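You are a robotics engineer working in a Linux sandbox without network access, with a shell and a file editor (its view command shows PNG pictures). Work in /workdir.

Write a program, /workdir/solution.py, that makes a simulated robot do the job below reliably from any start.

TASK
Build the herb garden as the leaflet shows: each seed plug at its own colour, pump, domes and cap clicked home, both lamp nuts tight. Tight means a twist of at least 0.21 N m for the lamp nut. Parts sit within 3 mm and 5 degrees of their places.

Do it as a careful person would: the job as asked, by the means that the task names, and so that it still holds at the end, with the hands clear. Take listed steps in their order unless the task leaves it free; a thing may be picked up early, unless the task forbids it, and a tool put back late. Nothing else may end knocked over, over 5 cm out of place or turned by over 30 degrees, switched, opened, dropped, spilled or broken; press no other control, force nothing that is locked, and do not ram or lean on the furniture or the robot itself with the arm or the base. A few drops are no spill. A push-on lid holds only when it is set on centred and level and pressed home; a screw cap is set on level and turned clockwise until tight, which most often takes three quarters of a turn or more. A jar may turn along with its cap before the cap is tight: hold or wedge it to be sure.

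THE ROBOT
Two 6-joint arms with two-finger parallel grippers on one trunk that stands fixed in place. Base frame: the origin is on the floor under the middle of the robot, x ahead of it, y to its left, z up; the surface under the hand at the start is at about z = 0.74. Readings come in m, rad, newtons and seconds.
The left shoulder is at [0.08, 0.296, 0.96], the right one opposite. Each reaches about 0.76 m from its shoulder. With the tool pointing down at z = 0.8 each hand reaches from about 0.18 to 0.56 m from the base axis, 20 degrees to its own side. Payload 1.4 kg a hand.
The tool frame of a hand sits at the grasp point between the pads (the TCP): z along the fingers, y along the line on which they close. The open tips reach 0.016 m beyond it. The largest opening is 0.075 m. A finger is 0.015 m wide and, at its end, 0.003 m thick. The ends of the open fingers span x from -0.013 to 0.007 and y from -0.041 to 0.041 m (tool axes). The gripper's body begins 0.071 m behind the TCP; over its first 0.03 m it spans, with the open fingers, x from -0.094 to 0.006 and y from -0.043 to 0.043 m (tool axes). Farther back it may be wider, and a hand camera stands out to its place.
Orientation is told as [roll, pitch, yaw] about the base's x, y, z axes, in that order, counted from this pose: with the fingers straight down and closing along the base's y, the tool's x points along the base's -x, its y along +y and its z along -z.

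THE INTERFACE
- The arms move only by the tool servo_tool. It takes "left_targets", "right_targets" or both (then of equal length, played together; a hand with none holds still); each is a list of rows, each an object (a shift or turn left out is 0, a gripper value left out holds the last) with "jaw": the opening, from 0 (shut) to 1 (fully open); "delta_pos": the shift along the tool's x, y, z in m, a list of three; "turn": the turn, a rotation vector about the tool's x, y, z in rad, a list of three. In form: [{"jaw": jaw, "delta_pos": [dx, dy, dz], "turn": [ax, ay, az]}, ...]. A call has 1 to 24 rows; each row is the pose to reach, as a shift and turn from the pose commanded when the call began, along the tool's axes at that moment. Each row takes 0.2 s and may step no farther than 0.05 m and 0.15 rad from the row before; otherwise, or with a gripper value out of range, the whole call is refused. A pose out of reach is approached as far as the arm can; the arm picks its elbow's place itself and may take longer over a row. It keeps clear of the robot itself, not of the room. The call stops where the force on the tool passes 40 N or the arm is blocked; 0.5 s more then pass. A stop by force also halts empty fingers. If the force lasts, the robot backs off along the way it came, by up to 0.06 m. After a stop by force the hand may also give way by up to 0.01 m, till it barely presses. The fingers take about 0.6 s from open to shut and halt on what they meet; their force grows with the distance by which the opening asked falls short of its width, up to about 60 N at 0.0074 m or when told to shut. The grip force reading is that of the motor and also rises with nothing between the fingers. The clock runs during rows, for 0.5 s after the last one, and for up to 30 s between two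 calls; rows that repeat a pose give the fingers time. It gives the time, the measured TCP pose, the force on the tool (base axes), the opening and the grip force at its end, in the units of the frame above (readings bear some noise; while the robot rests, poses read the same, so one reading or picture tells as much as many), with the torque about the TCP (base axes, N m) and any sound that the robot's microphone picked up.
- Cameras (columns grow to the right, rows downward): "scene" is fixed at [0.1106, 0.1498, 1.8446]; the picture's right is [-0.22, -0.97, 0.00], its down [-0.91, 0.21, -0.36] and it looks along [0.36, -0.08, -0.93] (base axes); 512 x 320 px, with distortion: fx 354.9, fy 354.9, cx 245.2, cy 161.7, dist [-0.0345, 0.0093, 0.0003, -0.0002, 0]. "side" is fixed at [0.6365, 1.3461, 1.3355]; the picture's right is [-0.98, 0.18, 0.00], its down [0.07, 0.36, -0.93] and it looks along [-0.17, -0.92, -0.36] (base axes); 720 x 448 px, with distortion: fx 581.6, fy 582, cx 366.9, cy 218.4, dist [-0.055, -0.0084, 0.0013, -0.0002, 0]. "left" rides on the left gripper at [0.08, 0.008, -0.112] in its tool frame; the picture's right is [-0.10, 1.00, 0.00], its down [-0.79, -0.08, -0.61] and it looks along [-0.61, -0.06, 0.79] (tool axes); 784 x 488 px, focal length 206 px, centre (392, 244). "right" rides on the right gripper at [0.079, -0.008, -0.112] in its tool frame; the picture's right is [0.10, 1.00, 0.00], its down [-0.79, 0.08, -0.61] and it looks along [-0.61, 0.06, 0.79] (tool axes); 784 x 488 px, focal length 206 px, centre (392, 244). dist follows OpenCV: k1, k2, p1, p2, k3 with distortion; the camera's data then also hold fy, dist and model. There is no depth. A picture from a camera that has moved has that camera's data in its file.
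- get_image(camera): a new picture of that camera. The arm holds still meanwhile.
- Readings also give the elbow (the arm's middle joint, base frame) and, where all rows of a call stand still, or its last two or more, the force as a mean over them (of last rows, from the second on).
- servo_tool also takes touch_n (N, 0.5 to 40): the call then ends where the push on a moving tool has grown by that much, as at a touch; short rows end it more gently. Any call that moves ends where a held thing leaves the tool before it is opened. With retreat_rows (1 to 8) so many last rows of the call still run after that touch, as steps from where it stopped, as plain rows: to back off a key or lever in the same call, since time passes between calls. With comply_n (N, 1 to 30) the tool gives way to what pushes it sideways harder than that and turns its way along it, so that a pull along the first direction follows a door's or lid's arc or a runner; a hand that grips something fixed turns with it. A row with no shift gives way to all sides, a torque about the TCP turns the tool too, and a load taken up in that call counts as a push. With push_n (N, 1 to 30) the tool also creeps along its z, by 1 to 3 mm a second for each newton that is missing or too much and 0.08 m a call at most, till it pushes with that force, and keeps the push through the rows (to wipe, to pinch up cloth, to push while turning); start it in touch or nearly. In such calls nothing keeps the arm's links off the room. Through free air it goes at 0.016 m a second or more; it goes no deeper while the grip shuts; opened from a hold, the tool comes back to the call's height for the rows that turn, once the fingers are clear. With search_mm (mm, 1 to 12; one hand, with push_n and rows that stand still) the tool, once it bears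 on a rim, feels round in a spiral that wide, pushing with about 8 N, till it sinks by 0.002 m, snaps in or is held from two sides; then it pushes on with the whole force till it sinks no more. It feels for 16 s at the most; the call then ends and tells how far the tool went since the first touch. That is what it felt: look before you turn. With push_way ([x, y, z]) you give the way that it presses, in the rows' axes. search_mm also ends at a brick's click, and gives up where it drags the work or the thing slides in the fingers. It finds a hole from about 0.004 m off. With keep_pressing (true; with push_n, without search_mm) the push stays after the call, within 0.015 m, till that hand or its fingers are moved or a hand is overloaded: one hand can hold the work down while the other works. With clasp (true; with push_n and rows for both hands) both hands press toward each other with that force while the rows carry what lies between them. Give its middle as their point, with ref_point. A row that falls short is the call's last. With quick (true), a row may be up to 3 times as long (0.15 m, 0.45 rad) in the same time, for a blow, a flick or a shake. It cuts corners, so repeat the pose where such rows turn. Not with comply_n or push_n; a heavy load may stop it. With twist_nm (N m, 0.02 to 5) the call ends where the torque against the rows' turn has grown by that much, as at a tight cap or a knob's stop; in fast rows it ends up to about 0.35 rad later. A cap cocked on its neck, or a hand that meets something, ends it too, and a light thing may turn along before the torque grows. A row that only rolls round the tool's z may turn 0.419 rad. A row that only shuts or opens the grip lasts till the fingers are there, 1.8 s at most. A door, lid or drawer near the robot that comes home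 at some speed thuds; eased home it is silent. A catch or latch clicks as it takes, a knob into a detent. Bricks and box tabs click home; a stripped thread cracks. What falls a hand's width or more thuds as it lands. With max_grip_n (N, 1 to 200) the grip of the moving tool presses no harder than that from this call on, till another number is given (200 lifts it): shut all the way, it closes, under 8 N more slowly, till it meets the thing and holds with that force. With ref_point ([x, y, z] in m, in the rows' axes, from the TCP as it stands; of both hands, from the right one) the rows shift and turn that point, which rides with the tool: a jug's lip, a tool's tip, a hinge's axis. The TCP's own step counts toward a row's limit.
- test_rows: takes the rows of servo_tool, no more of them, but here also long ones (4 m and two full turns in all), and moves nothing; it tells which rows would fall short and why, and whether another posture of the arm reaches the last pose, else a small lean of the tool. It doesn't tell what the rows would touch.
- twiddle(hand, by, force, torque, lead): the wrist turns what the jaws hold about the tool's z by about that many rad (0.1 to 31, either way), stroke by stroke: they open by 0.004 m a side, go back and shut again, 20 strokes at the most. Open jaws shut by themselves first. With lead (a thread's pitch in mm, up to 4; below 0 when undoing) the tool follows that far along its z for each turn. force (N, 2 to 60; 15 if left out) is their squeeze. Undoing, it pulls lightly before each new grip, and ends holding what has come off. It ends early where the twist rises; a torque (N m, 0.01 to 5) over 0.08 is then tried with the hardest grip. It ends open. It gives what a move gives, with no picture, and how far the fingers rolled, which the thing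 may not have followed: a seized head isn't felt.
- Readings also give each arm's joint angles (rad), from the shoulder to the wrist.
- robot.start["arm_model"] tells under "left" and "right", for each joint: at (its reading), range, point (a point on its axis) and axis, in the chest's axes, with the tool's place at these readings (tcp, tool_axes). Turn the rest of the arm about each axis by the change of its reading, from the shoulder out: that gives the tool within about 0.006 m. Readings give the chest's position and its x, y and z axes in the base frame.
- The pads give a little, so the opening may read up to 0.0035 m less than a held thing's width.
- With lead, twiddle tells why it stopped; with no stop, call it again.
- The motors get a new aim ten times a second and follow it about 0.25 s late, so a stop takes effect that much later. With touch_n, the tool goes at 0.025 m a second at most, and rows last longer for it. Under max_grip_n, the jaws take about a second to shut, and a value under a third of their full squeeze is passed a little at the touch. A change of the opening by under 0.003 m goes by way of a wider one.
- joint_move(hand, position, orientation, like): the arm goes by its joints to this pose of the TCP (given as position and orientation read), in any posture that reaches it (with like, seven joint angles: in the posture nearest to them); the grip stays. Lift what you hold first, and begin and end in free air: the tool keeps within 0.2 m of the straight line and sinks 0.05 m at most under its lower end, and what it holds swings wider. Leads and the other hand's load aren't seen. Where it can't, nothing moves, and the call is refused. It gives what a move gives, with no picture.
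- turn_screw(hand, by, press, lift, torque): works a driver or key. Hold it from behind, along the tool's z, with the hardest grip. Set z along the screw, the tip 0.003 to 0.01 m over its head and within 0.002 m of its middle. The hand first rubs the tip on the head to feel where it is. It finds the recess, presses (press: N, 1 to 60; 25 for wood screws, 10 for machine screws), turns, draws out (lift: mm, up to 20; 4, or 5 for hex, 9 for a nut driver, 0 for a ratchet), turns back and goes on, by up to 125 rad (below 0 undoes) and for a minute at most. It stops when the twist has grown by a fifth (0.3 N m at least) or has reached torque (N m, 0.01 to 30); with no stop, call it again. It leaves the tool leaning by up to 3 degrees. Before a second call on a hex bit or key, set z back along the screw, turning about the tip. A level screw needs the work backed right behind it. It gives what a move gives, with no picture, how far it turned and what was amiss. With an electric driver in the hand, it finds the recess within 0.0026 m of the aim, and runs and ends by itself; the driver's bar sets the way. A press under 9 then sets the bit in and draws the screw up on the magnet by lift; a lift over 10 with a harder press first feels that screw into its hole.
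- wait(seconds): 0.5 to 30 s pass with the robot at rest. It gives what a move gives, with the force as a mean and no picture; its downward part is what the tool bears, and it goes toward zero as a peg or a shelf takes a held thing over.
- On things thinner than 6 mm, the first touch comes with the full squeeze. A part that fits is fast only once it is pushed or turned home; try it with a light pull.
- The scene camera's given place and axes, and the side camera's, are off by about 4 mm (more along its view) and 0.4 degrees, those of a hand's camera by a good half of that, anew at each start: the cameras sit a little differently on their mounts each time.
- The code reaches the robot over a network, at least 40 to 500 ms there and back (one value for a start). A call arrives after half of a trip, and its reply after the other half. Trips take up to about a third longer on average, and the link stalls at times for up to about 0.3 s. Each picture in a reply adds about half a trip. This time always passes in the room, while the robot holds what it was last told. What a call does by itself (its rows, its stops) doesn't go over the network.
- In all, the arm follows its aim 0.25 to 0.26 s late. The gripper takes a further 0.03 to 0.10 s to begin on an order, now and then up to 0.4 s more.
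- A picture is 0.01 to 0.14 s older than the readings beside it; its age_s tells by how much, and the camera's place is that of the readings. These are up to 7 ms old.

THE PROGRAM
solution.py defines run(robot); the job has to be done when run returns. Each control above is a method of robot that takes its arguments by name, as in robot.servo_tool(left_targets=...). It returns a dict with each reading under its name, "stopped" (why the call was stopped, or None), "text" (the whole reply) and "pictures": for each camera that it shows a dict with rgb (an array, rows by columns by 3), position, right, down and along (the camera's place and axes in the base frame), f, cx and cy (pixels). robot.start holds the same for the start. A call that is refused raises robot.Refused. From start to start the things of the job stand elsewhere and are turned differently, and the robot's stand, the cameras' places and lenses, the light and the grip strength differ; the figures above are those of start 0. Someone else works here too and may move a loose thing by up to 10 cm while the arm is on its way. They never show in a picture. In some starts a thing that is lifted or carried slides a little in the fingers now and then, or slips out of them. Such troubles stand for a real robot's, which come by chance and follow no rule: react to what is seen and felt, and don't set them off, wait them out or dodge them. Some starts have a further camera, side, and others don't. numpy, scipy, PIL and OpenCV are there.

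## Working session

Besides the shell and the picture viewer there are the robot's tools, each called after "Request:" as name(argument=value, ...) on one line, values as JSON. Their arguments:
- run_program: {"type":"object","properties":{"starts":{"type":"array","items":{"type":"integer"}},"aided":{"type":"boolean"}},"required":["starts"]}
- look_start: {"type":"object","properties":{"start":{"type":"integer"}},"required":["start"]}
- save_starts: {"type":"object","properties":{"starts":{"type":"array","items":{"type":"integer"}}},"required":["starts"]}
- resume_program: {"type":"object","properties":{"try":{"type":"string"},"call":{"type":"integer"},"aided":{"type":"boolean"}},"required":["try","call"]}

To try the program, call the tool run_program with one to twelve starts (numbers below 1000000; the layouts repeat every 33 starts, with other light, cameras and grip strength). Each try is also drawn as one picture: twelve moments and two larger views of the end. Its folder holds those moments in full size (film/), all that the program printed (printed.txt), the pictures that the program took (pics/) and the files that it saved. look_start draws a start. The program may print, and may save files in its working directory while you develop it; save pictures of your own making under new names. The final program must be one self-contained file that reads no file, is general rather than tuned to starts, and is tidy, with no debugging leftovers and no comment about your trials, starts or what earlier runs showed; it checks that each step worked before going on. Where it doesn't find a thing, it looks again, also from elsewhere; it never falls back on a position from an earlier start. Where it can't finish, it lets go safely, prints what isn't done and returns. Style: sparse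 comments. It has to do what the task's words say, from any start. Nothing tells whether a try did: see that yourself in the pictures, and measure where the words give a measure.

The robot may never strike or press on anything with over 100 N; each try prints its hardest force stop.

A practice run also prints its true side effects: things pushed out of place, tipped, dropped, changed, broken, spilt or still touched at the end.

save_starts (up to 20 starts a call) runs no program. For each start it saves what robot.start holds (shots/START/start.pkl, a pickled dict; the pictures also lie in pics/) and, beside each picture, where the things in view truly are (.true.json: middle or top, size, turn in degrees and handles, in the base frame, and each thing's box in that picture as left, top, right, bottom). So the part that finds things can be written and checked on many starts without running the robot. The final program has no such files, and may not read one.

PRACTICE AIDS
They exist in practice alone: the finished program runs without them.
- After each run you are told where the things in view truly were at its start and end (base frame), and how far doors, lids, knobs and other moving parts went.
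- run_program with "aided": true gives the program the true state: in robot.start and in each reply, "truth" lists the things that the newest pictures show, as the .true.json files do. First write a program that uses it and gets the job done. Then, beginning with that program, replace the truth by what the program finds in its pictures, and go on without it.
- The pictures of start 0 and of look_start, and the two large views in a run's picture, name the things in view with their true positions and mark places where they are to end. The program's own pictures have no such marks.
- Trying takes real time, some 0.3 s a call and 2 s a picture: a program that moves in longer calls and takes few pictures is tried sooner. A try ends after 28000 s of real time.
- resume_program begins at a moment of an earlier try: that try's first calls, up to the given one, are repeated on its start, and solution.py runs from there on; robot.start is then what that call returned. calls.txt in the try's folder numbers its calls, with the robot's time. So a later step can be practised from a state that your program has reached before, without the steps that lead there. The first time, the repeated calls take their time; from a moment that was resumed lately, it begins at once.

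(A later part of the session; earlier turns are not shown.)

```bash
cd /workdir && wc -l src/*.py && cat src/07_world.py
```

```text
   174 src/01_base.py
   176 src/02_belief.py
   124 src/03_solids.py
   104 src/04_parts.py
   200 src/05_view.py
    89 src/06_calib.py
   374 src/07_world.py
   206 src/08_arm.py
   195 src/09_motion.py
   192 src/10_grasps.py
   364 src/11_hands.py
   472 src/12_job.py
  2670 total
# ---------------------------------------------------------------- finding things

def tint(rgb, dimmest=140):
    total = rgb[..., 0] + rgb[..., 1] + rgb[..., 2] + 20
    return np.log(np.maximum(total, dimmest)), (rgb[..., 0] - rgb[..., 1]) / total, (rgb[..., 1] - rgb[..., 2]) / total


def resemblance(rgb, colour):
    """1 where the colours agree and about 0 for the table's wood."""
    seen, wanted, wood = tint(rgb), tint(np.float32(colour)), tint(np.float32(WOOD))
    hue = (seen[1] - wanted[1]) ** 2 + (seen[2] - wanted[2]) ** 2
    gap = (wood[1] - wanted[1]) ** 2 + (wood[2] - wanted[2]) ** 2
    return np.exp(-hue / np.maximum(0.32 * gap, 0.006) - (seen[0] - wanted[0]) ** 2 / 0.32)


def hollows(view):
    light = tint(np.float32(view.rgb), 0)[0]
    return np.clip(4 * (cv2.blur(light, (31, 31)) - light), 0, 1)


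def streaks(view):
    wood = cv2.GaussianBlur(resemblance(view.rgb * view.arm.balance, WOOD), (0, 0), 1)
    return cv2.morphologyEx(wood, cv2.MORPH_BLACKHAT, np.ones((19, 19), np.uint8))


def glints(view):
    blue = cv2.GaussianBlur(np.log(np.float32(view.rgb[..., 2]) + 20), (0, 0), 1)
    return np.clip(2 * cv2.morphologyEx(blue, cv2.MORPH_TOPHAT, np.ones((13, 13), np.uint8)), 0, 1)


class Slices:
    """Level maps of the table, each the mean of what the views show at one height."""

    def __init__(self, views, bounds, cell, screens=()):
        self.views, self.corner, self.cell, self.screens = views, bounds[0], cell, screens
        self.size = tuple(int(n) for n in (bounds[1] - bounds[0]) / cell)

    def at(self, height, cue):
        total, count = np.zeros((2, *self.size[::-1]), np.float32)
        for view in self.views:
            C, eye = inv(view.T) @ pose((*self.corner, height)), view.T[:3, 3]
            H = view.lens @ (C[:3, (0, 1, 3)] * (self.cell, self.cell, 1))
            warp = functools.partial(cv2.warpPerspective, M=H, dsize=self.size,
                                     flags=cv2.INTER_LINEAR | cv2.WARP_INVERSE_MAP)
            seen = warp(np.uint8(~view.hidden))
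            seen &= np.add.outer(H[2, 1] * np.arange(self.size[1]), H[2, 0] * np.arange(self.size[0])) > -H[2, 2]
            for T, shape in self.screens:
                corners = carry(T, shape.corners)
                if height + 5 * MM < corners[:, 2].max() < eye[2] - 0.02:
                    stretch = (eye[2] - height) / (eye[2] - np.maximum(corners[:, 2:], height))
                    shadow = (eye[:2] + (corners[:, :2] - eye[:2]) * stretch - self.corner) / self.cell
                    cv2.fillConvexPoly(seen, cv2.convexHull(np.int32(shadow.round())), 0)
            total += seen * (warp(cue(view)) if callable(cue) else resemblance(warp(view.rgb) * view.arm.balance, cue))
            count += seen
        return total / (count + 1)

    def candidates(self, kind, rest, floor):
        """How much a part's marks stand out and at which pose, the likeliest first."""
        shape = SHAPES[kind]
        if kind == 'rack':
            marks = [(0.019, hollows, [Solid(WOOD, pocket) for pocket in shape.solids[0].pockets])]
        elif kind == 'tank':
            marks = [(0.069, WHITE, [Solid(WHITE, shape.solids[0].body)])]
        elif kind == 'stand':
            marks = [(level, glints, shape.solids) for level in (0.157, 0.172)]
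        elif kind == 'post':
            marks = [(0.011, streaks, shape.solids) if tilt_of(rest) > 1 else (0.16, glints, shape.solids)]
        else:
            level = LEVELS[kind] * MM if tilt_of(rest) < 0.1 else carry(rest, shape.centre)[2]
            marks = [(level, colour, [s for s in shape.solids if s.colour == colour])
                     for colour in dict.fromkeys(s.colour for s in shape.solids)]
        period = SYMMETRY.get(kind, 1) if abs(rest[2, 2]) > 0.99 else 360
        yaws = np.arange(0, period * DEG, 2 * self.cell / shape.radius)
        half = int((shape.radius + 0.015) / self.cell)
        y, x = np.mgrid[-half:half + 1, -half:half + 1] * self.cell
        scores = np.zeros((len(yaws), *self.size[::-1]), np.float32)
        for level, cue, solids in marks:
            points = carry(inv(rest), np.c_[x.ravel(), y.ravel(), np.full(x.size, level)])
            inside = Shape(*solids).distance(points).reshape(x.shape) < 0
            if inside.any():
                gap = self.cell * (cv2.distanceTransform(np.uint8(~inside), cv2.DIST_L2, 5) - 0.5)
                around = (gap > 3 * MM) & (gap < 14 * MM)
                picture = self.at(floor + level, cue)
                kernel = np.float32(inside / inside.sum() - around / around.sum())
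                for score, yaw in zip(scores, yaws):
                    turned = cv2.warpAffine(kernel, cv2.getRotationMatrix2D((half, half), -yaw / DEG, 1), kernel.shape)
                    score += cv2.filter2D(picture, -1, turned)
        best = scores.max(0)
        while best.max() > 0.1:
            row, column = np.unravel_index(best.argmax(), best.shape)
            place = self.corner + np.array([column, row]) * self.cell
            dbg2(kind, place, best.max())
            yield best.max(), pose((*place, floor), rz(yaws[scores[:, row, column].argmax()])) @ rest
            cv2.circle(best, (int(column), int(row)), int(0.022 / self.cell), 0, -1)


LEVELS = {'bar': 15.8, 'deck': 4.6, 'basket': 37, 'dome': 24, 'cap': 15, 'nut': 10, 'pump': 24,
          **dict.fromkeys(HERBS, 54)}
# What falls comes to lie nearby: on the table, in the tank or on a low thing, or on top of the tank.
FLOORS = (0, 0.015, 0.07)
BOUNCE = 0.3


def best_views(views, T, shape, others, number):
    def amount(view):
        return Outline(view, T, shape, view.robot() + others).weight.sum() if view.shows(T, shape) else 0
    return sorted(views, key=amount)[:-number - 1:-1]


def likeness(views, T, shape, others, solids=None):
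    """How well the views show a shape's own colours where it would be seen."""
    corners = np.vstack([s.body.corners for s in solids or shape.solids])
    points = carry(T, corners.min(0) + np.ptp(corners, axis=0) * (0.5 + 0.45 * np.tanh(DRAWS[:120, :3])))
    marks = [0]
    for view in views:
        eye, pixels = view.T[:3, 3], view.pixels(carry(inv(view.T), points))
        _, colour, owner = cast([Posed(T, shape)] + view.robot() + others, eye, unit(points - eye))
        seen = (owner == 0) & view.contains(pixels)
        marks.extend(np.nan_to_num(resemblance(view.colours(pixels[None])[0], colour)[seen], nan=0.8))
    return np.mean(marks)


class Thing(Frame):
    def __init__(self, belief, kind, T, sigma, parent=None):
        super().__init__(belief, T, sigma, parent)
        self.kind, self.shape = kind, SHAPES[kind]

    @property
    def middle(self):
        return carry(self.T, self.shape.centre)

    def denied(self, match, least=SEEN):
        """Whether a view that ought to show it does not."""
        return match.amount > 10 + 1000 * self.shape.radius ** 2 and match.support < least


class World:
    """The things on the table, as far as they are known."""

    def __init__(self, belief, views):
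        self.belief = belief
        self.things, self.changed = [], False
        self.lost, self.misgivings, self.expected = {}, [], None
        slices = Slices(views, np.array([(0.1, -0.9), (1.1, 0.9)]), 5 * MM)
        wood = np.argwhere(cv2.medianBlur(slices.at(TABLE, WOOD), 5) > 0.6)[:, ::-1]
        self.bounds = slices.corner + slices.cell * np.percentile(wood, (0.3, 99.7), axis=0)
        slab = box(*(self.bounds[1] - self.bounds[0]) / MM, -30, -15)
        self.backdrop = Posed(pose((*self.bounds.mean(0), TABLE)), Shape(Solid(WOOD, slab)))

    def all(self, *kinds):
        return [thing for thing in self.things if thing.kind in kinds]

    def the(self, kind):
        if not self.all(kind):
            raise Mishap(f'the {kind} is not to be found')
        return self.all(kind)[0]

    def scene(self, *without):
        return [Posed(thing.T, thing.shape) for thing in self.things if thing not in without] + [self.backdrop]

    def missing(self, kind):
        return max(0, COUNTS.get(kind, 1) - len(self.all(kind)))

    def observe(self, view, thing, least=SEEN):
        match = observe(view, thing.T, thing.jacobian(), thing.shape, self.scene(thing), least)
        if match.surprise > SURPRISING:
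            thing.loosen(0.7 * thing.shape.millimetre)
        return match

    def track(self, view, thing):
        """Measures a thing in a view, and seeks it close by if it is not quite where it was."""
        gain = 0.07 if thing.kind == 'post' else 0.14
        match = self.observe(view, thing, 0.95 - gain)
        if match.support > 0.95 - gain:
            return match
        if thing.parent in self.things:
            self.track(view, thing.parent)
        elif thing.denied(match, 1):
            self.seek(view, thing, max(0.55, match.support + gain))
        return self.observe(view, thing)

    def seek(self, view, thing, least):
        """Shifts a thing, as it can have slid on the table or between the pads, to where a view shows it."""
        held, shape = isinstance(thing.parent, Arm), thing.shape
        others, axes, free = self.scene(thing), pose(thing.middle), 1
        if hanging := held and thing.kind == 'post':
            x, y, _ = thing.parent.T[:3, 1]
            axes, free = pose(thing.parent.T[:3, 3], rz(np.arctan2(-x, y))), np.array([0.6, 0.06, 1, 0.1, 1.3, 0.1])
        sigmas = [doubt(s, min(12, 0.1 * s / shape.radius)) for s in (2, 4)]
        sigmas += [doubt((1, 1, s), 1) if held else doubt((s, s, 0.5), (0.3, 0.3, min(20, 0.06 * s / shape.radius)))
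                   for s in (3, 8)]
        A = adjoint(inv(thing.T) @ axes) * free
        found = max((fit([view], thing.T, shape, A * sigma ** 2 @ A.T, others) for sigma in sigmas),
                    key=lambda found: found.support - (1 if held else 12) * abs((found.T - thing.T)[2, 3]))
        if found.support > least:
            dbg('    sought', thing.kind, '%.2f %.2f' % (least, found.support), difference(thing.T, found.T) / doubt(1, 1))
            step = difference(thing.T, found.T)
            thing.nudge(step)
            sigma = np.minimum(np.repeat(norm(step.reshape(2, 3), axis=1), 3), 3 * shape.millimetre)
            thing.loosen(sigma * free, axes if hanging else None)

    def add(self, kind, T, views):
        shape = SHAPES[kind]
        views = best_views(views, T, shape, self.scene(), 10 if shape.radius > 0.1 else 4)
        sigma, base = np.minimum(doubt(2, (1, 1, 4 * (kind in SYMMETRY))), 1.2 * shape.millimetre), views[0].arm.model.base
        thing = Thing(self.belief, kind, inv(base.T) @ T, sigma, base)
        thing.attach(None)
        for view in views:
            self.observe(view, thing)
        self.things.append(thing)
        return thing

    def floor_under(self, T, shape, *without):
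        points = carry(T, np.outer((0.7, 1, 1.3), shape.centre))
        return max(TABLE, *(point[2] - cast(self.scene(*without), point, -EZ[None])[0][0] for point in points))

    def ground(self, thing, floor):
        """Takes in that a part rests on a level floor."""
        T = levelled(thing.kind, thing.T)
        T = raised(T, floor - carry(T, thing.shape.corners)[:, 2].min())
        for slack in (1, 8)[:1 + (thing.shape.radius > 0.1)]:
            thing.loosen(slack * thing.shape.millimetre * (0, 0, 0.5, 1, 1, 0))
            if thing.pin(T, doubt((FREE, FREE, 0.2), (0.05, 0.05, FREE)), pose(thing.middle)):
                break

    def judge(self, kind, T, views, askew=0.3):
        """Refines a candidate and tells how well it explains the views."""
        shape, others = SHAPES[kind], self.scene()
        views = best_views(views, T, shape, others, 5)
        A = adjoint(inv(T) @ pose(carry(T, shape.centre)))
        turn = (askew, askew, 0.3 / shape.radius * (kind in SYMMETRY or abs(T[2, 2]) < 0.99))
        for shift, slides in ((9, (0, -0.025, 0.025)), (3, [0]))[int(shape.radius < 0.1):]:
            covariance = A * doubt((shift, shift, max(1, askew / 2) if self.things else 6), turn) ** 2 @ A.T
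            match = max((fit(views, T @ pose(EX * slide), shape, covariance, others) for slide in slides),
                        key=lambda match: match.support)
            T = match.T
        alike = likeness(views, T, shape, others) * (kind not in HERBS or self.herb_at(views, T) == kind)
        dbg2('   ', kind, match.T[:3, 3], 'support %.2f alike %.2f amount %d' % (match.support, alike, match.amount))
        return match.support * alike * match.amount / (match.amount + 3 + 2500 * shape.radius ** 2), match.T

    def has_room(self, T, shape):
        points = carry(T, shape.centre + 0.7 * (shape.points - shape.centre))
        for thing in self.things:
            local = carry(inv(thing.T), points)
            behind = (local[:, 0] > -0.015) & (np.abs(local[:, 1]) < thing.shape.high[1] + 0.01)
            if (behind if thing.kind == 'leaflet' else thing.shape.distance(local) < 0).mean() > 0.15:
                return False
        return True

    def distrust(self, thing, factor):
        self.misgivings.append((thing.kind, thing.T, factor))

    def trust(self, kind, T):
        """Less than 1 where such a thing was believed to be, but did not prove to be so."""
        return np.prod([factor for other, P, factor in self.misgivings
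                        if other == kind and norm((P - T)[:3, 3]) < 0.015 and abs(tilt_of(P) - tilt_of(T)) < 0.5])

    def detect(self, views, kinds, least=0.33, tipped=(), heights=(0,)):
        """Adds the missing things of these kinds that the views show at heights over the table."""
        screens = [Posed(t.T, t.shape) for t in self.all('tank', 'leaflet')]
        judged, table, fallen = [], self.bounds + [[-0.05], [0.03]], heights == FLOORS
        for kind, height in itertools.product(filter(self.missing, kinds), heights):
            shape, wanted = SHAPES[kind], self.missing(kind)
            bounds = np.clip(self.lost[kind] + [[-BOUNCE], [BOUNCE]], *table) if fallen else table
            slices = Slices(views, bounds, (5 if shape.radius > 0.14 else 2.5) * MM, screens * (height == 0))
            for R in [np.eye(3)] + TIPPED.get(kind, []) * (kind in tipped):
                free = (c for c in slices.candidates(kind, resting(kind, R), TABLE + height) if self.has_room(c[1], shape))
                sure = 0
                for contrast, T in itertools.islice(free, wanted + (4 if kind in SMALL and not fallen else 12)):
                    if shape.radius < 0.1:
                        T = raised(T, self.floor_under(T, shape) - TABLE - height)
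                    score, T = self.judge(kind, T, views, 4 if fallen else 0.3)
                    score *= self.trust(kind, T) * {'rack': 3 * contrast, 'post': min(1, 2.5 * contrast)}.get(kind, 1)
                    score *= 1 - 0.5 * (cast(self.scene(), carry(T, shape.centre), -EZ[None])[1] == DARK).all()
                    dbg2('      score', score)
                    judged.append((score, T, kind, height))
                    sure += score > 0.52
                    if sure == wanted:
                        break
        for score, T, kind, height in sorted(judged, key=lambda entry: -entry[0]):
            shape = SHAPES[kind]
            if score > least and self.missing(kind) and self.has_room(T, shape):
                if kind == 'tank':
                    T = T @ pose(R=rz(np.pi * (T[0, 1] < 0)))
                    T = T @ pose(R=rz(np.pi * (likeness(views, T, shape, [], shape.solids[-1:]) < 0.2)))
                thing = self.add(kind, T, views)
                self.ground(thing, TABLE + height if shape.radius > 0.1 else self.floor_under(thing.T, shape, thing))
                dbg('found', kind, T[:3, 3], '%.2f' % score, round(tilt_of(T) / DEG))

    def reconsider(self, thing, views):
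        """Tries every way in which a part could lie against close views of it."""
        def merit(entry):
            score, T = entry
            sunk = floor - carry(T, thing.shape.corners)[:, 2].min()
            return score - 30 * max(0, sunk - 3 * MM) + 0.02 * (entry is judged[0]) + 0.03 * T[2, 2]

        kind, middle = thing.kind, thing.middle
        self.things.remove(thing)
        floor = self.floor_under(thing.T, thing.shape)
        starts = [pose((*middle[:2], floor), rz(yaw * DEG)) @ resting(kind, R) for R in rests(kind)
                  for yaw in range(0, SYMMETRY.get(kind, 1) if abs(R[2, 2]) > 0.99 else 360, 20)]
        judged = [self.judge(kind, T, views, 4) for T in [thing.T] + starts]
        for _ in range(2):
            judged += [self.judge(kind, T, views, 10) for score, T in sorted(judged, key=merit)[-3:] if score < 0.55]
        body = thing.shape.solids[0].body.corners.mean(0) if kind in SYMMETRY else thing.shape.centre
        judged.append(self.judge(kind, max(judged, key=merit)[1] @ pose(body, rx(np.pi)) @ pose(-body), views, 4))
        score, T = max(judged, key=merit)
        dbg('reconsidered', kind, 'was %.2f' % judged[0][0], [('%.2f' % s, P[:3, 2].round(1).tolist()) for s, P in sorted(judged, key=merit)[:-7:-1]])
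        if score > (0.5 if kind == 'post' else 0.28):
            self.add(kind, T, views)
        else:
            self.distrust(thing, 0.5)

    def herb_at(self, views, T, *without):
        """The herb whose colour the head of a plug shows best."""
        return max(HERBS, key=lambda herb: likeness(views, T, SHAPES[herb], self.scene(*without), SHAPES[herb].solids[1:]))

    def find_leaflet(self, views, spots):
        """The leaflet is the leaning plane that holds most of the spots high over the table."""
        shape = SHAPES['leaflet']
        spots = spots[(np.abs(spots - (0.85, 0, 0.9)) < (0.2, 0.45, 0.07)).all(1)]
        feet = [(spots @ rz(yaw)) - np.outer(spots[:, 2] - TABLE, EX * 150 / 260) for yaw in np.arange(-20, 21) * DEG]
        k = np.argmin([np.median(np.abs(f[:, 0] - np.median(f[:, 0]))) for f in feet])
        x = np.median(feet[k][:, 0])
        y = np.percentile(feet[k][np.abs(feet[k][:, 0] - x) < 0.01, 1], (1, 99)).mean()
        T = pose(R=rz((k - 20) * DEG)) @ pose((x, y, TABLE))
        match = max((fit(views, T @ pose(EY * y), shape, np.diag(doubt((4, 10, 0), (0, 0, 1)) ** 2), self.scene())
                     for y in (-0.04, -0.02, 0, 0.02, 0.04)), key=lambda match: match.support)
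        dbg('leaflet', T[:3, 3], difference(T, match.T), match.support)
        self.things.append(Thing(self.belief, 'leaflet', match.T, 0))

    def survey(self, views, spots=None):
        for kind in ('deck', 'bar', 'tank'):
            self.detect(views, [kind])
        if self.missing('leaflet'):
            self.find_leaflet(views, spots)
        self.detect(views, ['rack'])
        if self.missing('holder'):
            self.detect(views, ['stand'], 0.45)
        for stand in self.all('stand'):
            self.things.remove(stand)
            self.things.append(Thing(self.belief, 'holder', np.eye(4), 0, stand))
            self.things.extend(Thing(self.belief, 'post', pose(at), doubt(0.4, (0.5, 0.5, 2)), stand) for at in STORED)
        self.detect(views, SMALL, 0.42, self.lost)
        self.detect(views, SMALL, 0.42, {*self.lost, *HERBS})
        self.detect(views, ['post'], 0.5, self.lost)
        self.detect(views, ['deck'], 0.4, heights=[0.069])
        self.detect(views, [kind for kind in ('post', *SMALL) if kind in self.lost], 0.17, self.lost, FLOORS)
        self.detect(views, SMALL, 0.27, {*self.lost, *HERBS})

    def lose(self, thing):
        self.things, self.changed = [other for other in self.things if other is not thing], True
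        self.lost[thing.kind] = thing.middle[:2]

    def review(self, views):
        """Checks that the things are still where they were, and seeks those that are not."""
        for thing in self.all('tank', 'deck', 'bar', 'post', *SMALL):
            if thing.parent not in self.things:
                best = best_views(views, thing.T, thing.shape, self.scene(thing), 3)
                matches = [match for match in (self.track(view, thing) for view in best) if thing.denied(match, 1)]
                gone = matches and np.median([match.support for match in matches]) < SEEN
                doubtful = thing.shape.radius < 0.1 and self.trust(thing.kind, thing.T) < 1
                if (gone or doubtful) and not any(other.parent is thing for other in self.things):
                    dbg('gone', thing.kind)
                    self.lose(thing)
                elif thing.shape.radius > 0.1 and thing.T[2, 3] < TABLE + 0.01:
                    self.ground(thing, TABLE)
        if self.expected and self.missing(self.expected.kind):
            score, T = self.judge(self.expected.kind, self.expected.T, views)
            dbg('in its seat?', score)
            if score > 0.45:
                self.add(self.expected.kind, T, views)
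        self.survey(views)
        self.changed = False
```

```bash
cd /workdir && cat src/12_job.py
```

```text
# ---------------------------------------------------------------- the job

Step = namedtuple('Step', 'name kind action anchors arguments', defaults=[(), ()])
BAR_THICKNESS = 15.7 * MM
# The twist that the wrist reads on a tight nut: what is asked, the joints' friction and a margin.
TIGHT = 0.21 + 0.12 + 0.15
SLOPE = 2.7 * DEG
SWAY = doubt(0, (0.2, 0.2, 0))
SLANT, RUN_UP = 42 * DEG, 0.012


def leaflet():
    """The steps in their order; a fitted part's seat is given in mm on the part that an earlier step fitted."""
    def fit(name, kind, anchor, *seat):
        return Step(name, kind, 'fit', [anchor], (kind, *seat))

    yield Step('tank within reach', 'tank', 'draw_tank')
    yield fit('pump', 'pump', 'tank within reach', (0, 0, 7.5), [Gate(62, 6), Gate(5.5, 0.7, 2.5, 11)], 20, CLICK)
    yield fit('deck', 'deck', 'tank within reach', (0, 0, 62), [Gate(20, 0.8)], 30)
    for herb, (_, x) in HERBS.items():
        yield fit(f'{herb} basket', 'basket', 'deck', (x, 0, -31.3), [Gate(35.8, 1.4)], 60)
    for herb in HERBS:
        yield fit(f'{herb} plug', herb, f'{herb} basket', (0, 0, 4.3), [Gate(44.7, 2.2), Gate(25.7, 1.3)], 70)
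    for herb in HERBS:
        yield fit(f'{herb} dome', 'dome', f'{herb} basket', (0, 0, 39.8), [Gate(23.5, 2.5), Gate(9.1, 0.9)], 20, CLICK)
    yield fit('cap', 'cap', 'deck', (0, 0, 6.4), [Gate(16.4, 0.9)], 20, CLICK)
    for k, x in enumerate((-POST_X, POST_X), 1):
        yield fit(f'post {k}', 'post', 'tank within reach', (x, 0, 40), [Gate(29.4, 0.6)], 57, 6)
    yield Step('lamp bar', 'bar', 'mount_bar', ['post 1', 'post 2'])
    for k in (1, 2):
        yield fit(f'nut {k}', 'nut', f'post {k}', (0, 0, 171), [Gate(3.5, 0.9, -2)], 40)
    yield Step('nuts tight', 'nut', 'tighten', ['nut 1', 'nut 2'])


def between(A, B, share):
    return A @ small(difference(A, B) * share)


class Gardener(Handler):
    """The steps of the leaflet."""

    def __init__(self, robot):
        super().__init__(robot)
        self.done = {}

    def ends(self, T):
        """For each arm, the sign of x at the end of a long part that is nearer to it."""
        return {arm: arm.sign * np.sign(T[1, 0]) for arm in self.arms}

    def workplace(self, tank):
        """The pose, straight ahead of which the way is free, in which both sockets are best reached."""
        fixed, options = self.obstacles(tank, *self.world.all(*SMALL)), []
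        ahead = np.sign(tank.T[1, 0]) * 90
        for x, y, turn in itertools.product(np.arange(0.41, 0.56, 0.005), np.arange(-0.12, 0.17, 0.01), range(-9, 10, 3)):
            T = pose((x, y, TABLE), rz((ahead + turn) * DEG))
            far = max(norm((carry(T, EX * end * POST_X * MM) - shoulder(arm.side)[:3, 3])[:2])
                      for arm, end in self.ends(T).items())
            options.append((far + 0.001 * abs(turn), T))
        bar = self.world.all('bar')
        for _, T in sorted(options, key=lambda option: option[0]):
            balls = np.array([shape_balls(between(tank.T, T, share), tank.shape) for share in (0.35, 0.7, 1)])
            if clearance(balls[-1] - (0.004, 0, 0, 0), bar, 0) > 0.029 and clearance(balls, fixed, 0).min() > 0.008:
                return T
        raise Mishap('there is no room to draw the tank nearer')

    def end_holds(self, thing, way, places, without):
        """A hold for each arm, at its end of a long part, that serves all along a way, or None."""
        chosen, things = [], self.obstacles(thing, *without)
        for arm, end in self.ends(thing.T).items():
            holds = [hold for x, y in places
                     for hold in self.holds(thing, thing.T, range(-40, 51, 10), [arm], (end * x, y, 0), 0, without)]
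            costs = [self.rate(arm, [T @ hold.G for T in way], hold.width + SPARE, 0, things, 0.04).max()
                     + 0.2 * self.rate(arm, [thing.T @ hold.G], hold.width + 0.026, 0, [thing])[0] for hold in holds]
            if min(costs, default=np.inf) == np.inf:
                return None
            chosen.append(holds[np.argmin(costs)])
        dbg('end holds', [hold.lean for hold in chosen])
        return chosen

    def draw_tank(self):
        """Clears the way and draws the tank near enough to work on it with upright hands."""
        tank = self.world.the('tank')
        goal = self.workplace(tank)
        way = [between(tank.T, goal, share) for share in np.linspace(0, 1, 16)]
        movable = [thing for thing in self.world.all(*SMALL)
                   if clearance(shape_balls(thing.T, thing.shape), [tank], 0) > 0.01 or self.any_holds(thing, thing.T)]
        holds = self.end_holds(tank, way + [raised(goal, 0.04)], [(0.1655, y) for y in (-0.025, 0, 0.025)], movable)
        if not holds:
            raise Mishap('the tank is out of reach')
        dbg('tank goal', goal[:3, 3], yaw_of(goal) / DEG, [h.lean for h in holds])
        balls = np.vstack([shape_balls(T, tank.shape) for T in way]
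                          + [arm_balls(h.arm, h.arm.reach(T @ h.G), h.width + SPARE) for T in way for h in holds])
        nuts = dict(zip(sorted(self.world.all('nut'), key=lambda nut: -nut.T[1, 3]), self.ends(goal).items()))
        for thing in sorted(movable, key=lambda thing: -thing.shape.high[2]):
            kept = [goal] + [pose(-0.06 * EX) @ goal] * (thing in nuts)
            room = min(clearance(shape_balls(T, tank.shape), [thing], 0) for T in kept)
            if clearance(balls, [thing], 0) < 0.008 or room < (0.029 if thing in nuts else 0.015):
                puts = []
                if thing in nuts:
                    arm, end = nuts[thing]
                    puts = self.holds(thing, goal @ pose((end * POST_X * MM, 0, 0.21)), LEANS[:4], [arm])
                self.park(thing, puts, [Posed(T, tank.shape) for T in way + kept])
        dbg_save(self, 'cleared')
        self.grasp(tank, *holds)
        grips = {arm: inv(tank.T) @ arm.T for arm in self.arms}
        self.follow({arm: [arm.solve(T @ G) for T in way] for arm, G in grips.items()})
        beyond = dict.fromkeys(grips, 0)
        for _ in range(3):
            misses = {arm: (carry(goal @ G, PAD) - carry(arm.T, PAD)) * (1, 1, 0) for arm, G in grips.items()}
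            dbg('  dragged', *[miss / MM for miss in misses.values()])
            if max(map(norm, misses.values())) < 7 * MM:
                break
            beyond = {arm: np.clip(beyond[arm] + 0.8 * misses[arm], -0.04, 0.04) for arm in grips}
            self.follow({arm: list(np.linspace(arm.aim, arm.solve(pose(beyond[arm]) @ goal @ G), 5)[1:])
                         for arm, G in grips.items()})
        self.jaws(self.arms, holds[0].width + SPARE)
        tank.local = goal
        tank.forget(doubt((8, 5, 0.2), (0.05, 0.05, 2)))
        self.rise(self.arms, 0.04)
        for arm in self.arms:
            self.confirm(arm, tank)
        self.world.changed |= len(movable) < len(self.world.all(*SMALL))
        dbg('tank', difference(goal, tank.T) / doubt(1, 1))
        return tank

    def mount_bar(self, *posts):
        """Lays the bar over one stud and then the other, with a hand at each of its holes."""
        def seat():
            a, b = (carry(post.T, EZ * SHOULDER) for post in posts)
            return pose((a + b) / 2, rz(yaw + wrap(np.arctan2(b[1] - a[1], b[0] - a[0]) - yaw, np.pi)))

        def over(height, slope=0.0):
            T = raised(seat(), height)
            return pose(T[:3, 3], rx(slope) @ ry(-tilt * (0.3 + 0.7 * height / 0.04)) @ T[:3, :3])

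        def poses(T):
            return {arm: T @ inv(local) for arm, local in in_hand.items()}

        def bring(way):
            self.follow({arm: [arm.solve(poses(T)[arm]) for T in way] for arm in self.arms})

        def aim(arm):
            hole = carry(arm.T @ in_hand[arm], EX * self.ends(origin)[arm] * POST_X * MM)
            return Aim(hole, carry(own[arm].T, EZ * own[arm].shape.high[2]), 0)

        def sight(arm, anew=True):
            bar.parent, bar.local = arm, in_hand[arm]
            if anew:
                bar.forget(0)
                bar.loosen(doubt((1.5, 0.4, 1.5), (1, 1.5, 1)), arm.T)
                own[arm].loosen(SWAY)
                self.confirm(arm, own[arm], bar)
                in_hand[arm] = bar.local
            near, far = aim(arm), aim(self.other(arm))
            far.mark[1:] = (far.point + near.mark - near.point)[1], near.mark[2] + SLOPE * (far.point - near.point)[1]
            return {arm: near, self.other(arm): far}

        own = {self.nearer(post.T): post for post in posts}
        bar = self.world.the('bar')
        self.world.ground(bar, self.world.floor_under(bar.T, bar.shape, bar))
        origin, yaw = bar.T, yaw_of(bar.T)
        for spans, tilt in itertools.product([(0.155, 0.17), (0.11, 0.13)], np.array([0, 3, 6, 9, 13]) * DEG):
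            before = raised(between(origin, over(0.04), 0.3), 0.7 * (over(0.04) - origin)[2, 3])
            way = [between(A, B, share) for A, B in ((origin, before), (before, over(0.04)))
                   for share in np.linspace(0.1, 1, 10)]
            places = [(span, np.clip(0.26 - origin[0, 3], 0, 0.004) * origin[0, 1]) for span in spans]
            holds = self.end_holds(bar, way + [over(0.04, SLOPE), over(0)], places, self.world.all('tank', 'deck'))
            if holds:
                break
        else:
            raise Mishap('the bar cannot be lifted over the posts')
        dbg('tilt', tilt / DEG, [hold.G[:2, 3] for hold in holds])
        self.grasp(bar, *holds)
        in_hand = {hold.arm: inv(pose(-hold.G[1, 3] * EY) @ hold.G) for hold in holds}
        self.left.held = self.right.held = bar
        try:
            for part in (way[:2], way[2:10], way[10:]):
                bring(part)
                for arm in self.arms:
                    sight(arm)
            self.glide(poses(over(0.04, SLOPE)))
            for arm in (self.right, self.left):
                self.enter(functools.partial(sight, arm), Gate(25, 1.1))
            self.glide(poses(over(-MM)), 0.004)
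            studs = [(aim.mark - aim.point)[2] for aim in (sight(arm)[arm] for arm in self.arms)]
            dbg('studs', np.array(studs) / MM)
            if min(studs) < BAR_THICKNESS + 4 * MM:
                raise Mishap('the bar does not come down onto the posts')
        except Mishap:
            self.play({arm: [arm.q] for arm in self.arms})
            reached = np.argmin([norm((poses(T)[self.left] - self.left.T)[:3, 3]) for T in way])
            self.glide(poses(way[reached]), 0.006)
            bring(way[reached::-1] + [origin])
            raise
        self.left.held = self.right.held = None
        bar.parent, bar.local = posts[0].parent, inv(posts[0].parent.T) @ seat()
        bar.forget(doubt((0.8, 0.8, 0.15), (0.5, 0.05, 0.25)))
        self.jaws(self.arms, holds[0].width + SPARE)
        self.rise(self.arms, 0.035)
        for arm in self.arms:
            self.look(arm, bar)
        dbg('bar', difference(seat(), bar.T) / doubt(1, 1))
        return bar

    def gap_under(self, arm, nut):
        """Looks how high a nut on its stud stands over the bar."""
        bar = self.world.the('bar')
        bar.loosen(doubt((0.5, 0.5, 0), (0.2, 0, 0.2)))
        nut.parent.loosen(SWAY)
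        nut.loosen(doubt((0.2, 0.2, 0.8), 0))
        self.confirm(arm, bar, nut)
        x, y, z = (inv(bar.T) @ nut.T)[:3, 3]
        dbg('  nut at', np.array([abs(x) - POST_X * MM, y, z - BAR_THICKNESS]) / MM, 'tilt', (inv(bar.T) @ nut.T)[:2, 2] / DEG)
        return z - BAR_THICKNESS

    def start_nut(self, arm, seat):
        """Sets a nut on its stud, turns it into the thread and tries it with a light pull."""
        nut, bar = arm.held, self.world.the('bar')
        self.thread(arm, seat)
        axis, way = pose(nut.T[:3, 3]), [arm.q]
        for k in range(1, 20):
            T = raised(axis @ pose(R=rz(-0.1 * k)) @ inv(axis) @ arm.T, -2 * MM)
            if arm.reach(raised(T, 0.02), 0.04) is None or arm.reach(T) is None:
                break
            way.append(arm.solve(T))
        self.play({arm: arm.lead(way + way[-1:])})
        down = arm.T
        dbg('  first stroke', len(way), arm.twist, (nut.T - seat.T)[:3, 3] / MM)
        self.play({arm: arm.lead(arm.line(raised(down, CLEAR), 0.002))})
        covariance = np.diag(doubt((1.5, 1.5, 3), (1, 1, 0.4)) ** 2)
        seen = fit([self.picture(arm)], raised(bar.T, 2 * MM), bar.shape, covariance, self.world.scene(bar))
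        gap = (inv(seen.T) @ nut.T)[2, 3] - BAR_THICKNESS
        dbg('  pulled', (arm.T - down)[:3, 3] / MM, 'gap %.1f' % (gap / MM), seen.support, difference(bar.T, seen.T) / doubt(1, 1))
        if gap > 11 * MM or not arm.laden:
            raise Mishap('the nut has not caught its thread')
        self.press(arm, down, axis[:3, 3], [6])
        self.release(arm)

    def swing(self, arm, nut):
        """The grips on a nut along the longest clockwise turn that an arm can give it."""
        things, runs = self.obstacles(nut, *self.world.all('bar', 'post')), []
        for lean in (15, 25, 35):
            grips = [grasp_pose('nut', lean, azimuth) for azimuth in range(175, -180, -7)]
            costs = self.rate(arm, [pose(nut.T[:3, 3]) @ G for G in grips], 0.055, 0.03, things)
            runs += [[G for G, _ in run] for free, run in itertools.groupby(zip(grips, costs < np.inf), lambda e: e[1])
                     if free]
        best = max(runs, key=lambda run: min(len(run), 26), default=[])[:26]
        if len(best) < 6:
            raise Mishap('there is no room to turn the nut')
        return best

    def stroke(self, nuts, swings):
        """Grips nuts, turns them till they resist and swings the open hands back. Tells the twist that each took at first."""
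        poses = {arm: [pose(nut.T[:3, 3]) @ G for G in swings[arm]] for arm, nut in nuts.items()}
        self.approach({arm: way[0] for arm, way in poses.items()}, 2 * MM, 2 * MM)
        self.shut(nuts, 50)
        if min(arm.width for arm in nuts) < 0.024:
            raise Mishap('the fingers did not close on the nut')
        ways = {arm: [arm.solve(raised(T, -0.5 * MM)) for T in way] for arm, way in poses.items()}
        self.play({arm: arm.lead(way[:2]) for arm, way in ways.items()})
        twists = {arm: arm.twist for arm in nuts}
        loose = {arm: arm.lead(way[2:]) for arm, way in ways.items() if twists[arm] < TIGHT}
        if loose:
            self.play(loose, twist_nm=float(np.clip(0.4 - max(twists[arm] for arm in loose), 0.08, 0.25)))
        dbg('  stroke', [(arm.side[0], twists[arm], arm.twist, round(arm.width / MM, 1)) for arm in nuts])
        self.jaws(nuts, 0.055)
        backs = {arm: way[np.argmax([T[:3, 1] @ arm.T[:3, 1] for T in way])::-2] + way[:1] for arm, way in poses.items()}
        self.follow({arm: [arm.solve(raised(T, 5 * MM)) for T in way] for arm, way in backs.items()}, quick=True)
        return twists

    def tighten(self, *nuts):
        """Turns both nuts, stroke by stroke, till they bear on the bar and take the twist that is asked."""
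        loose = {self.nearer(nut.T): nut for nut in nuts}
        swings = {arm: self.swing(arm, nut) for arm, nut in loose.items()}
        self.go({arm: arm.solve(raised(pose(nut.T[:3, 3]) @ swings[arm][0], 0.025)) for arm, nut in loose.items()}, 0.055)
        for _ in range(10 + 400 // min(map(len, swings.values()))):
            gaps = {arm: self.gap_under(arm, nut) for arm, nut in loose.items()}
            for arm, twist in self.stroke(loose, swings).items():
                if twist >= TIGHT and gaps[arm] > 3 * MM:
                    raise Mishap('a nut jams before it reaches the bar')
                if twist >= TIGHT:
                    del loose[arm]
                    self.rise([arm], 0.03)
            if not loose:
                return nuts[0]
        raise Mishap('a nut does not get tight')

    def nearer(self, T):
        """The arm on whose side of the tank a pose lies."""
        return self.left if T[1, 3] > self.world.the('tank').T[1, 3] else self.right

    def deliver(self, put, arm, place):
        """Puts a held part somewhere, and tries again as long as it stays in the hand."""
        for tries_left in (2, 1, 0):
            try:
                return put(arm, place)
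            except Mishap as mishap:
                dbg('MISHAP in hand', mishap)
                self.play({arm: [arm.q]})
                if not (tries_left and arm.laden):
                    raise
                self.rise([arm], max(0.02, self.sunken(arm.held) + 0.012))
                arm.held.loosen(doubt((3, 0.3, 3), (1, 6, 1)), arm.T)
                self.confirm(arm, arm.held)

    def park(self, thing, puts, reserved):
        """Moves a part clear of the reserved poses."""
        hold, T = self.plan(thing, puts, reserved)
        self.pick(thing, hold)
        self.deliver(self.set_down, hold.arm, T)

    def raking(self, arm, thing):
        """A slanting post's pose before a stroke, and the stroke: toward the arm, or first aside if that way is barred."""
        def room(aside):
            shifts = np.array([(0, aside / 2, 0), (0, aside, 0), (-0.03, aside, 0), (-0.06, aside, 0)]) @ R.T
            balls = np.vstack([shape_balls(pose(shift) @ thing.T, thing.shape) for shift in shifts])
            return min(clearance(balls, self.obstacles(thing, arm.held), 0), 0.006) - 0.01 * abs(aside)

        x, y, _ = thing.middle - shoulder(arm.side)[:3, 3]
        R = rz(np.arctan2(y, x))
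        axes, aside = pose((*thing.middle[:2], TABLE), R), max(0.012 * np.arange(-8, 9), key=room)
        x, y, z = carry(inv(axes) @ thing.T, thing.shape.points).T
        if aside:
            foot, shift = (0.008, -np.sign(aside) * (y.max() + 0.008 + RUN_UP), 0.014), EY * np.clip(1.3 * aside, -0.03, 0.03)
        else:
            foot, shift = ((x + z * np.tan(SLANT)).max() - 0.004 + RUN_UP, 0, 0.018), -0.04 * EX
        return axes @ pose(foot, ry(-SLANT)), R @ shift

    def rake(self, arm, thing):
        """Draws a part that is out of reach nearer with a post from the holder, and puts the post back."""
        puts = [(post, self.holds(post, self.raking(arm, thing)[0], [30], [arm], rise=0.04))
                for post in self.world.all('post') if post.parent and post not in self.done.values()]
        pairs = [(pair, post) for post, holds in puts if (pair := matching('post', self.any_holds(post, post.T), holds))]
        if not pairs:
            return
        (_, hold, _), post = min(pairs, key=lambda entry: entry[0][0])
        holder = self.world.the('holder')
        seat = Seat(holder, 'post', (inv(holder.T) @ post.T)[:3, 3] / MM, [Gate(21, 1.1)], 57)
        self.pick(post, hold)
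        grip = self.best_spin(arm, self.raking(arm, thing)[0], 0.04)
        self.go({arm: arm.solve(raised(self.raking(arm, thing)[0], 0.04) @ grip @ inv(post.local))})
        for _ in range(8):
            self.unsettle(arm)
            self.confirm(arm, thing, post)
            dbg('  now', thing.T[:3, 3], thing.T[:2, 2])
            start, shift = self.raking(arm, thing)
            if self.any_holds(thing, pose(0.03 * start[:3, 0] * (1, 1, 0)) @ thing.T, post):
                break
            T = start @ grip @ inv(post.local)
            self.glide({arm: raised(T, 0.04)})
            self.approach({arm: T}, 3 * MM, 3 * MM)
            dbg('  raking', shift / MM, (post.T - start)[:3, 3] / MM, arm.q)
            self.glide({arm: pose(shift + RUN_UP * unit(shift)) @ T}, 0.004)
            dbg('  raked', (post.T - start)[:3, 3] / MM)
            self.glide({arm: pose(shift + 0.008 * EZ) @ T})
            self.rise([arm], 0.032)
            thing.local = pose(shift) @ thing.T
            thing.loosen(doubt((5, 5, 0), 0), np.eye(4))
        self.deliver(self.insert, arm, seat)
        self.secure(arm, post, seat)

    def free(self, thing):
        """Moves the loose parts away that keep the hands from a part, or draws it nearer."""
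        balls = shape_balls(thing.T, thing.shape)
        for other in sorted(self.world.all(*SMALL), key=lambda other: clearance(balls, [other], 0)):
            if other is not thing and not other.parent and clearance(balls, [other], 0) < 0.025:
                if not self.any_holds(thing, thing.T) and self.any_holds(other, other.T):
                    self.park(other, [], [thing])
        far = {arm: norm((thing.middle - shoulder(arm.side)[:3, 3])[:2]) for arm in self.arms}
        if min(far.values()) > 0.66 and not self.any_holds(thing, thing.T):
            self.rake(min(far, key=far.get), thing)

    def fit(self, anchor, kind, *place):
        """Fetches a part, regripping it on the way if need be, and fits it."""
        seat = self.world.expected = Seat(anchor, kind, *place)
        loose = [thing for thing in self.world.all(kind) if thing not in self.done.values()]
        if not loose:
            raise Mishap(f'no {kind} is to be found')
        thing = min(loose, key=lambda thing: norm(thing.middle - seat.T[:3, 3]) / self.world.trust(kind, thing.T) ** 3)
        for _ in range(5):
            puts = self.holds(thing, seat.T, seat.leans, [self.nearer(seat.T)] * (kind in ('post', 'nut')), rise=seat.overhead)
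            puts = [put for put in puts if kind != 'post' or put.azimuth % 180 == 90]
            if not puts:
                raise Mishap(f'the place of the {kind} cannot be reached')
            if seat.bears(thing, *NEARLY * (seat.force == CLICK)) and self.world.trust(kind, thing.T) == 1:
                arm = puts[0].arm
                self.go({arm: arm.solve(raised(seat.T @ puts[0].G, hover_height(kind)))}, puts[0].width + SPARE)
                break
            self.free(thing)
            hold, T = self.plan(thing, puts)
            arm = hold.arm
            self.pick(thing, hold)
            if T is None:
                self.deliver(self.start_nut if kind == 'nut' else self.insert, arm, seat)
                break
            self.deliver(self.set_down, arm, T)
        else:
            raise Mishap(f'no grip on the {kind} serves to fit it')
        self.secure(arm, thing, seat)
        self.world.expected, self.clicked = None, False
        return thing

    def let_go(self):
        """Sets down what the hands still hold, opens them and lifts them clear."""
        self.play({arm: [arm.q] for arm in self.arms})
        for arm in self.arms:
            thing = arm.held
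            if arm.laden and thing.kind != 'bar':
                with contextlib.suppress(Mishap):
                    self.rise([arm], max(0.02, self.sunken(thing) + 0.012))
                for place in itertools.islice(self.spots(thing, [arm], []), 6):
                    with contextlib.suppress(Mishap):
                        if arm.laden:
                            self.set_down(arm, pose(place) @ resting(thing.kind, levelled(thing.kind, thing.T)[:3, :3]))
            if arm.held:
                self.world.lose(arm.held)
                arm.held = None
        shut = [arm for arm in self.arms if arm.shut]
        if shut:
            self.jaws(shut, max(arm.width for arm in shut) + SPARE)
        with contextlib.suppress(Mishap):
            self.rise(self.arms, 0.06)

    def left_to_do(self):
        things = self.world.things if self.world else []
        return [step for step in leaflet() if self.done.get(step.name) not in things]

    def build(self):
        """Works through the leaflet; after a mishap it lets go, looks round again and takes the step anew."""
        failures, surprises = Counter(), 0
        while self.left_to_do():
            step = self.left_to_do()[0]
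            try:
                if not self.world:
                    self.survey()
                    dbg_save(self, 'survey')
                elif self.world.changed:
                    known = list(self.world.things)
                    self.resurvey(step.kind)
                    for thing in self.world.all('post', *SMALL):
                        if thing not in known and not thing.parent:
                            self.inspect(thing)
                else:
                    self.done[step.name] = getattr(self, step.action)(*map(self.done.get, step.anchors), *step.arguments)
                    self.left.troubles, self.right.troubles, surprises = [], [], 0
                    dbg_save(self, step.name)
            except Mishap as mishap:
                dbg('MISHAP', step.name, mishap)
                surprises += isinstance(mishap, Surprise)
                if isinstance(mishap, Surprise) and surprises % 4:
                    continue
                failures[step.name] += 1
                for arm in self.arms:
                    arm.troubles.append(arm.q)
                    arm.drag[:] = arm.FRICTION
                self.let_go()
                if failures[step.name] > 8:
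                    raise
                if self.world:
                    self.world.changed = True


def run(robot):
    gardener = Gardener(robot)
    try:
        gardener.build()
    except (Mishap, robot.Refused) as mishap:
        print(f'Stopped: {mishap}. Not done:', ', '.join(step.name for step in gardener.left_to_do()))
    with contextlib.suppress(Mishap, robot.Refused):
        if gardener.left.shut or gardener.right.shut:
            gardener.let_go()
        gardener.withdraw(gardener.arms)
```

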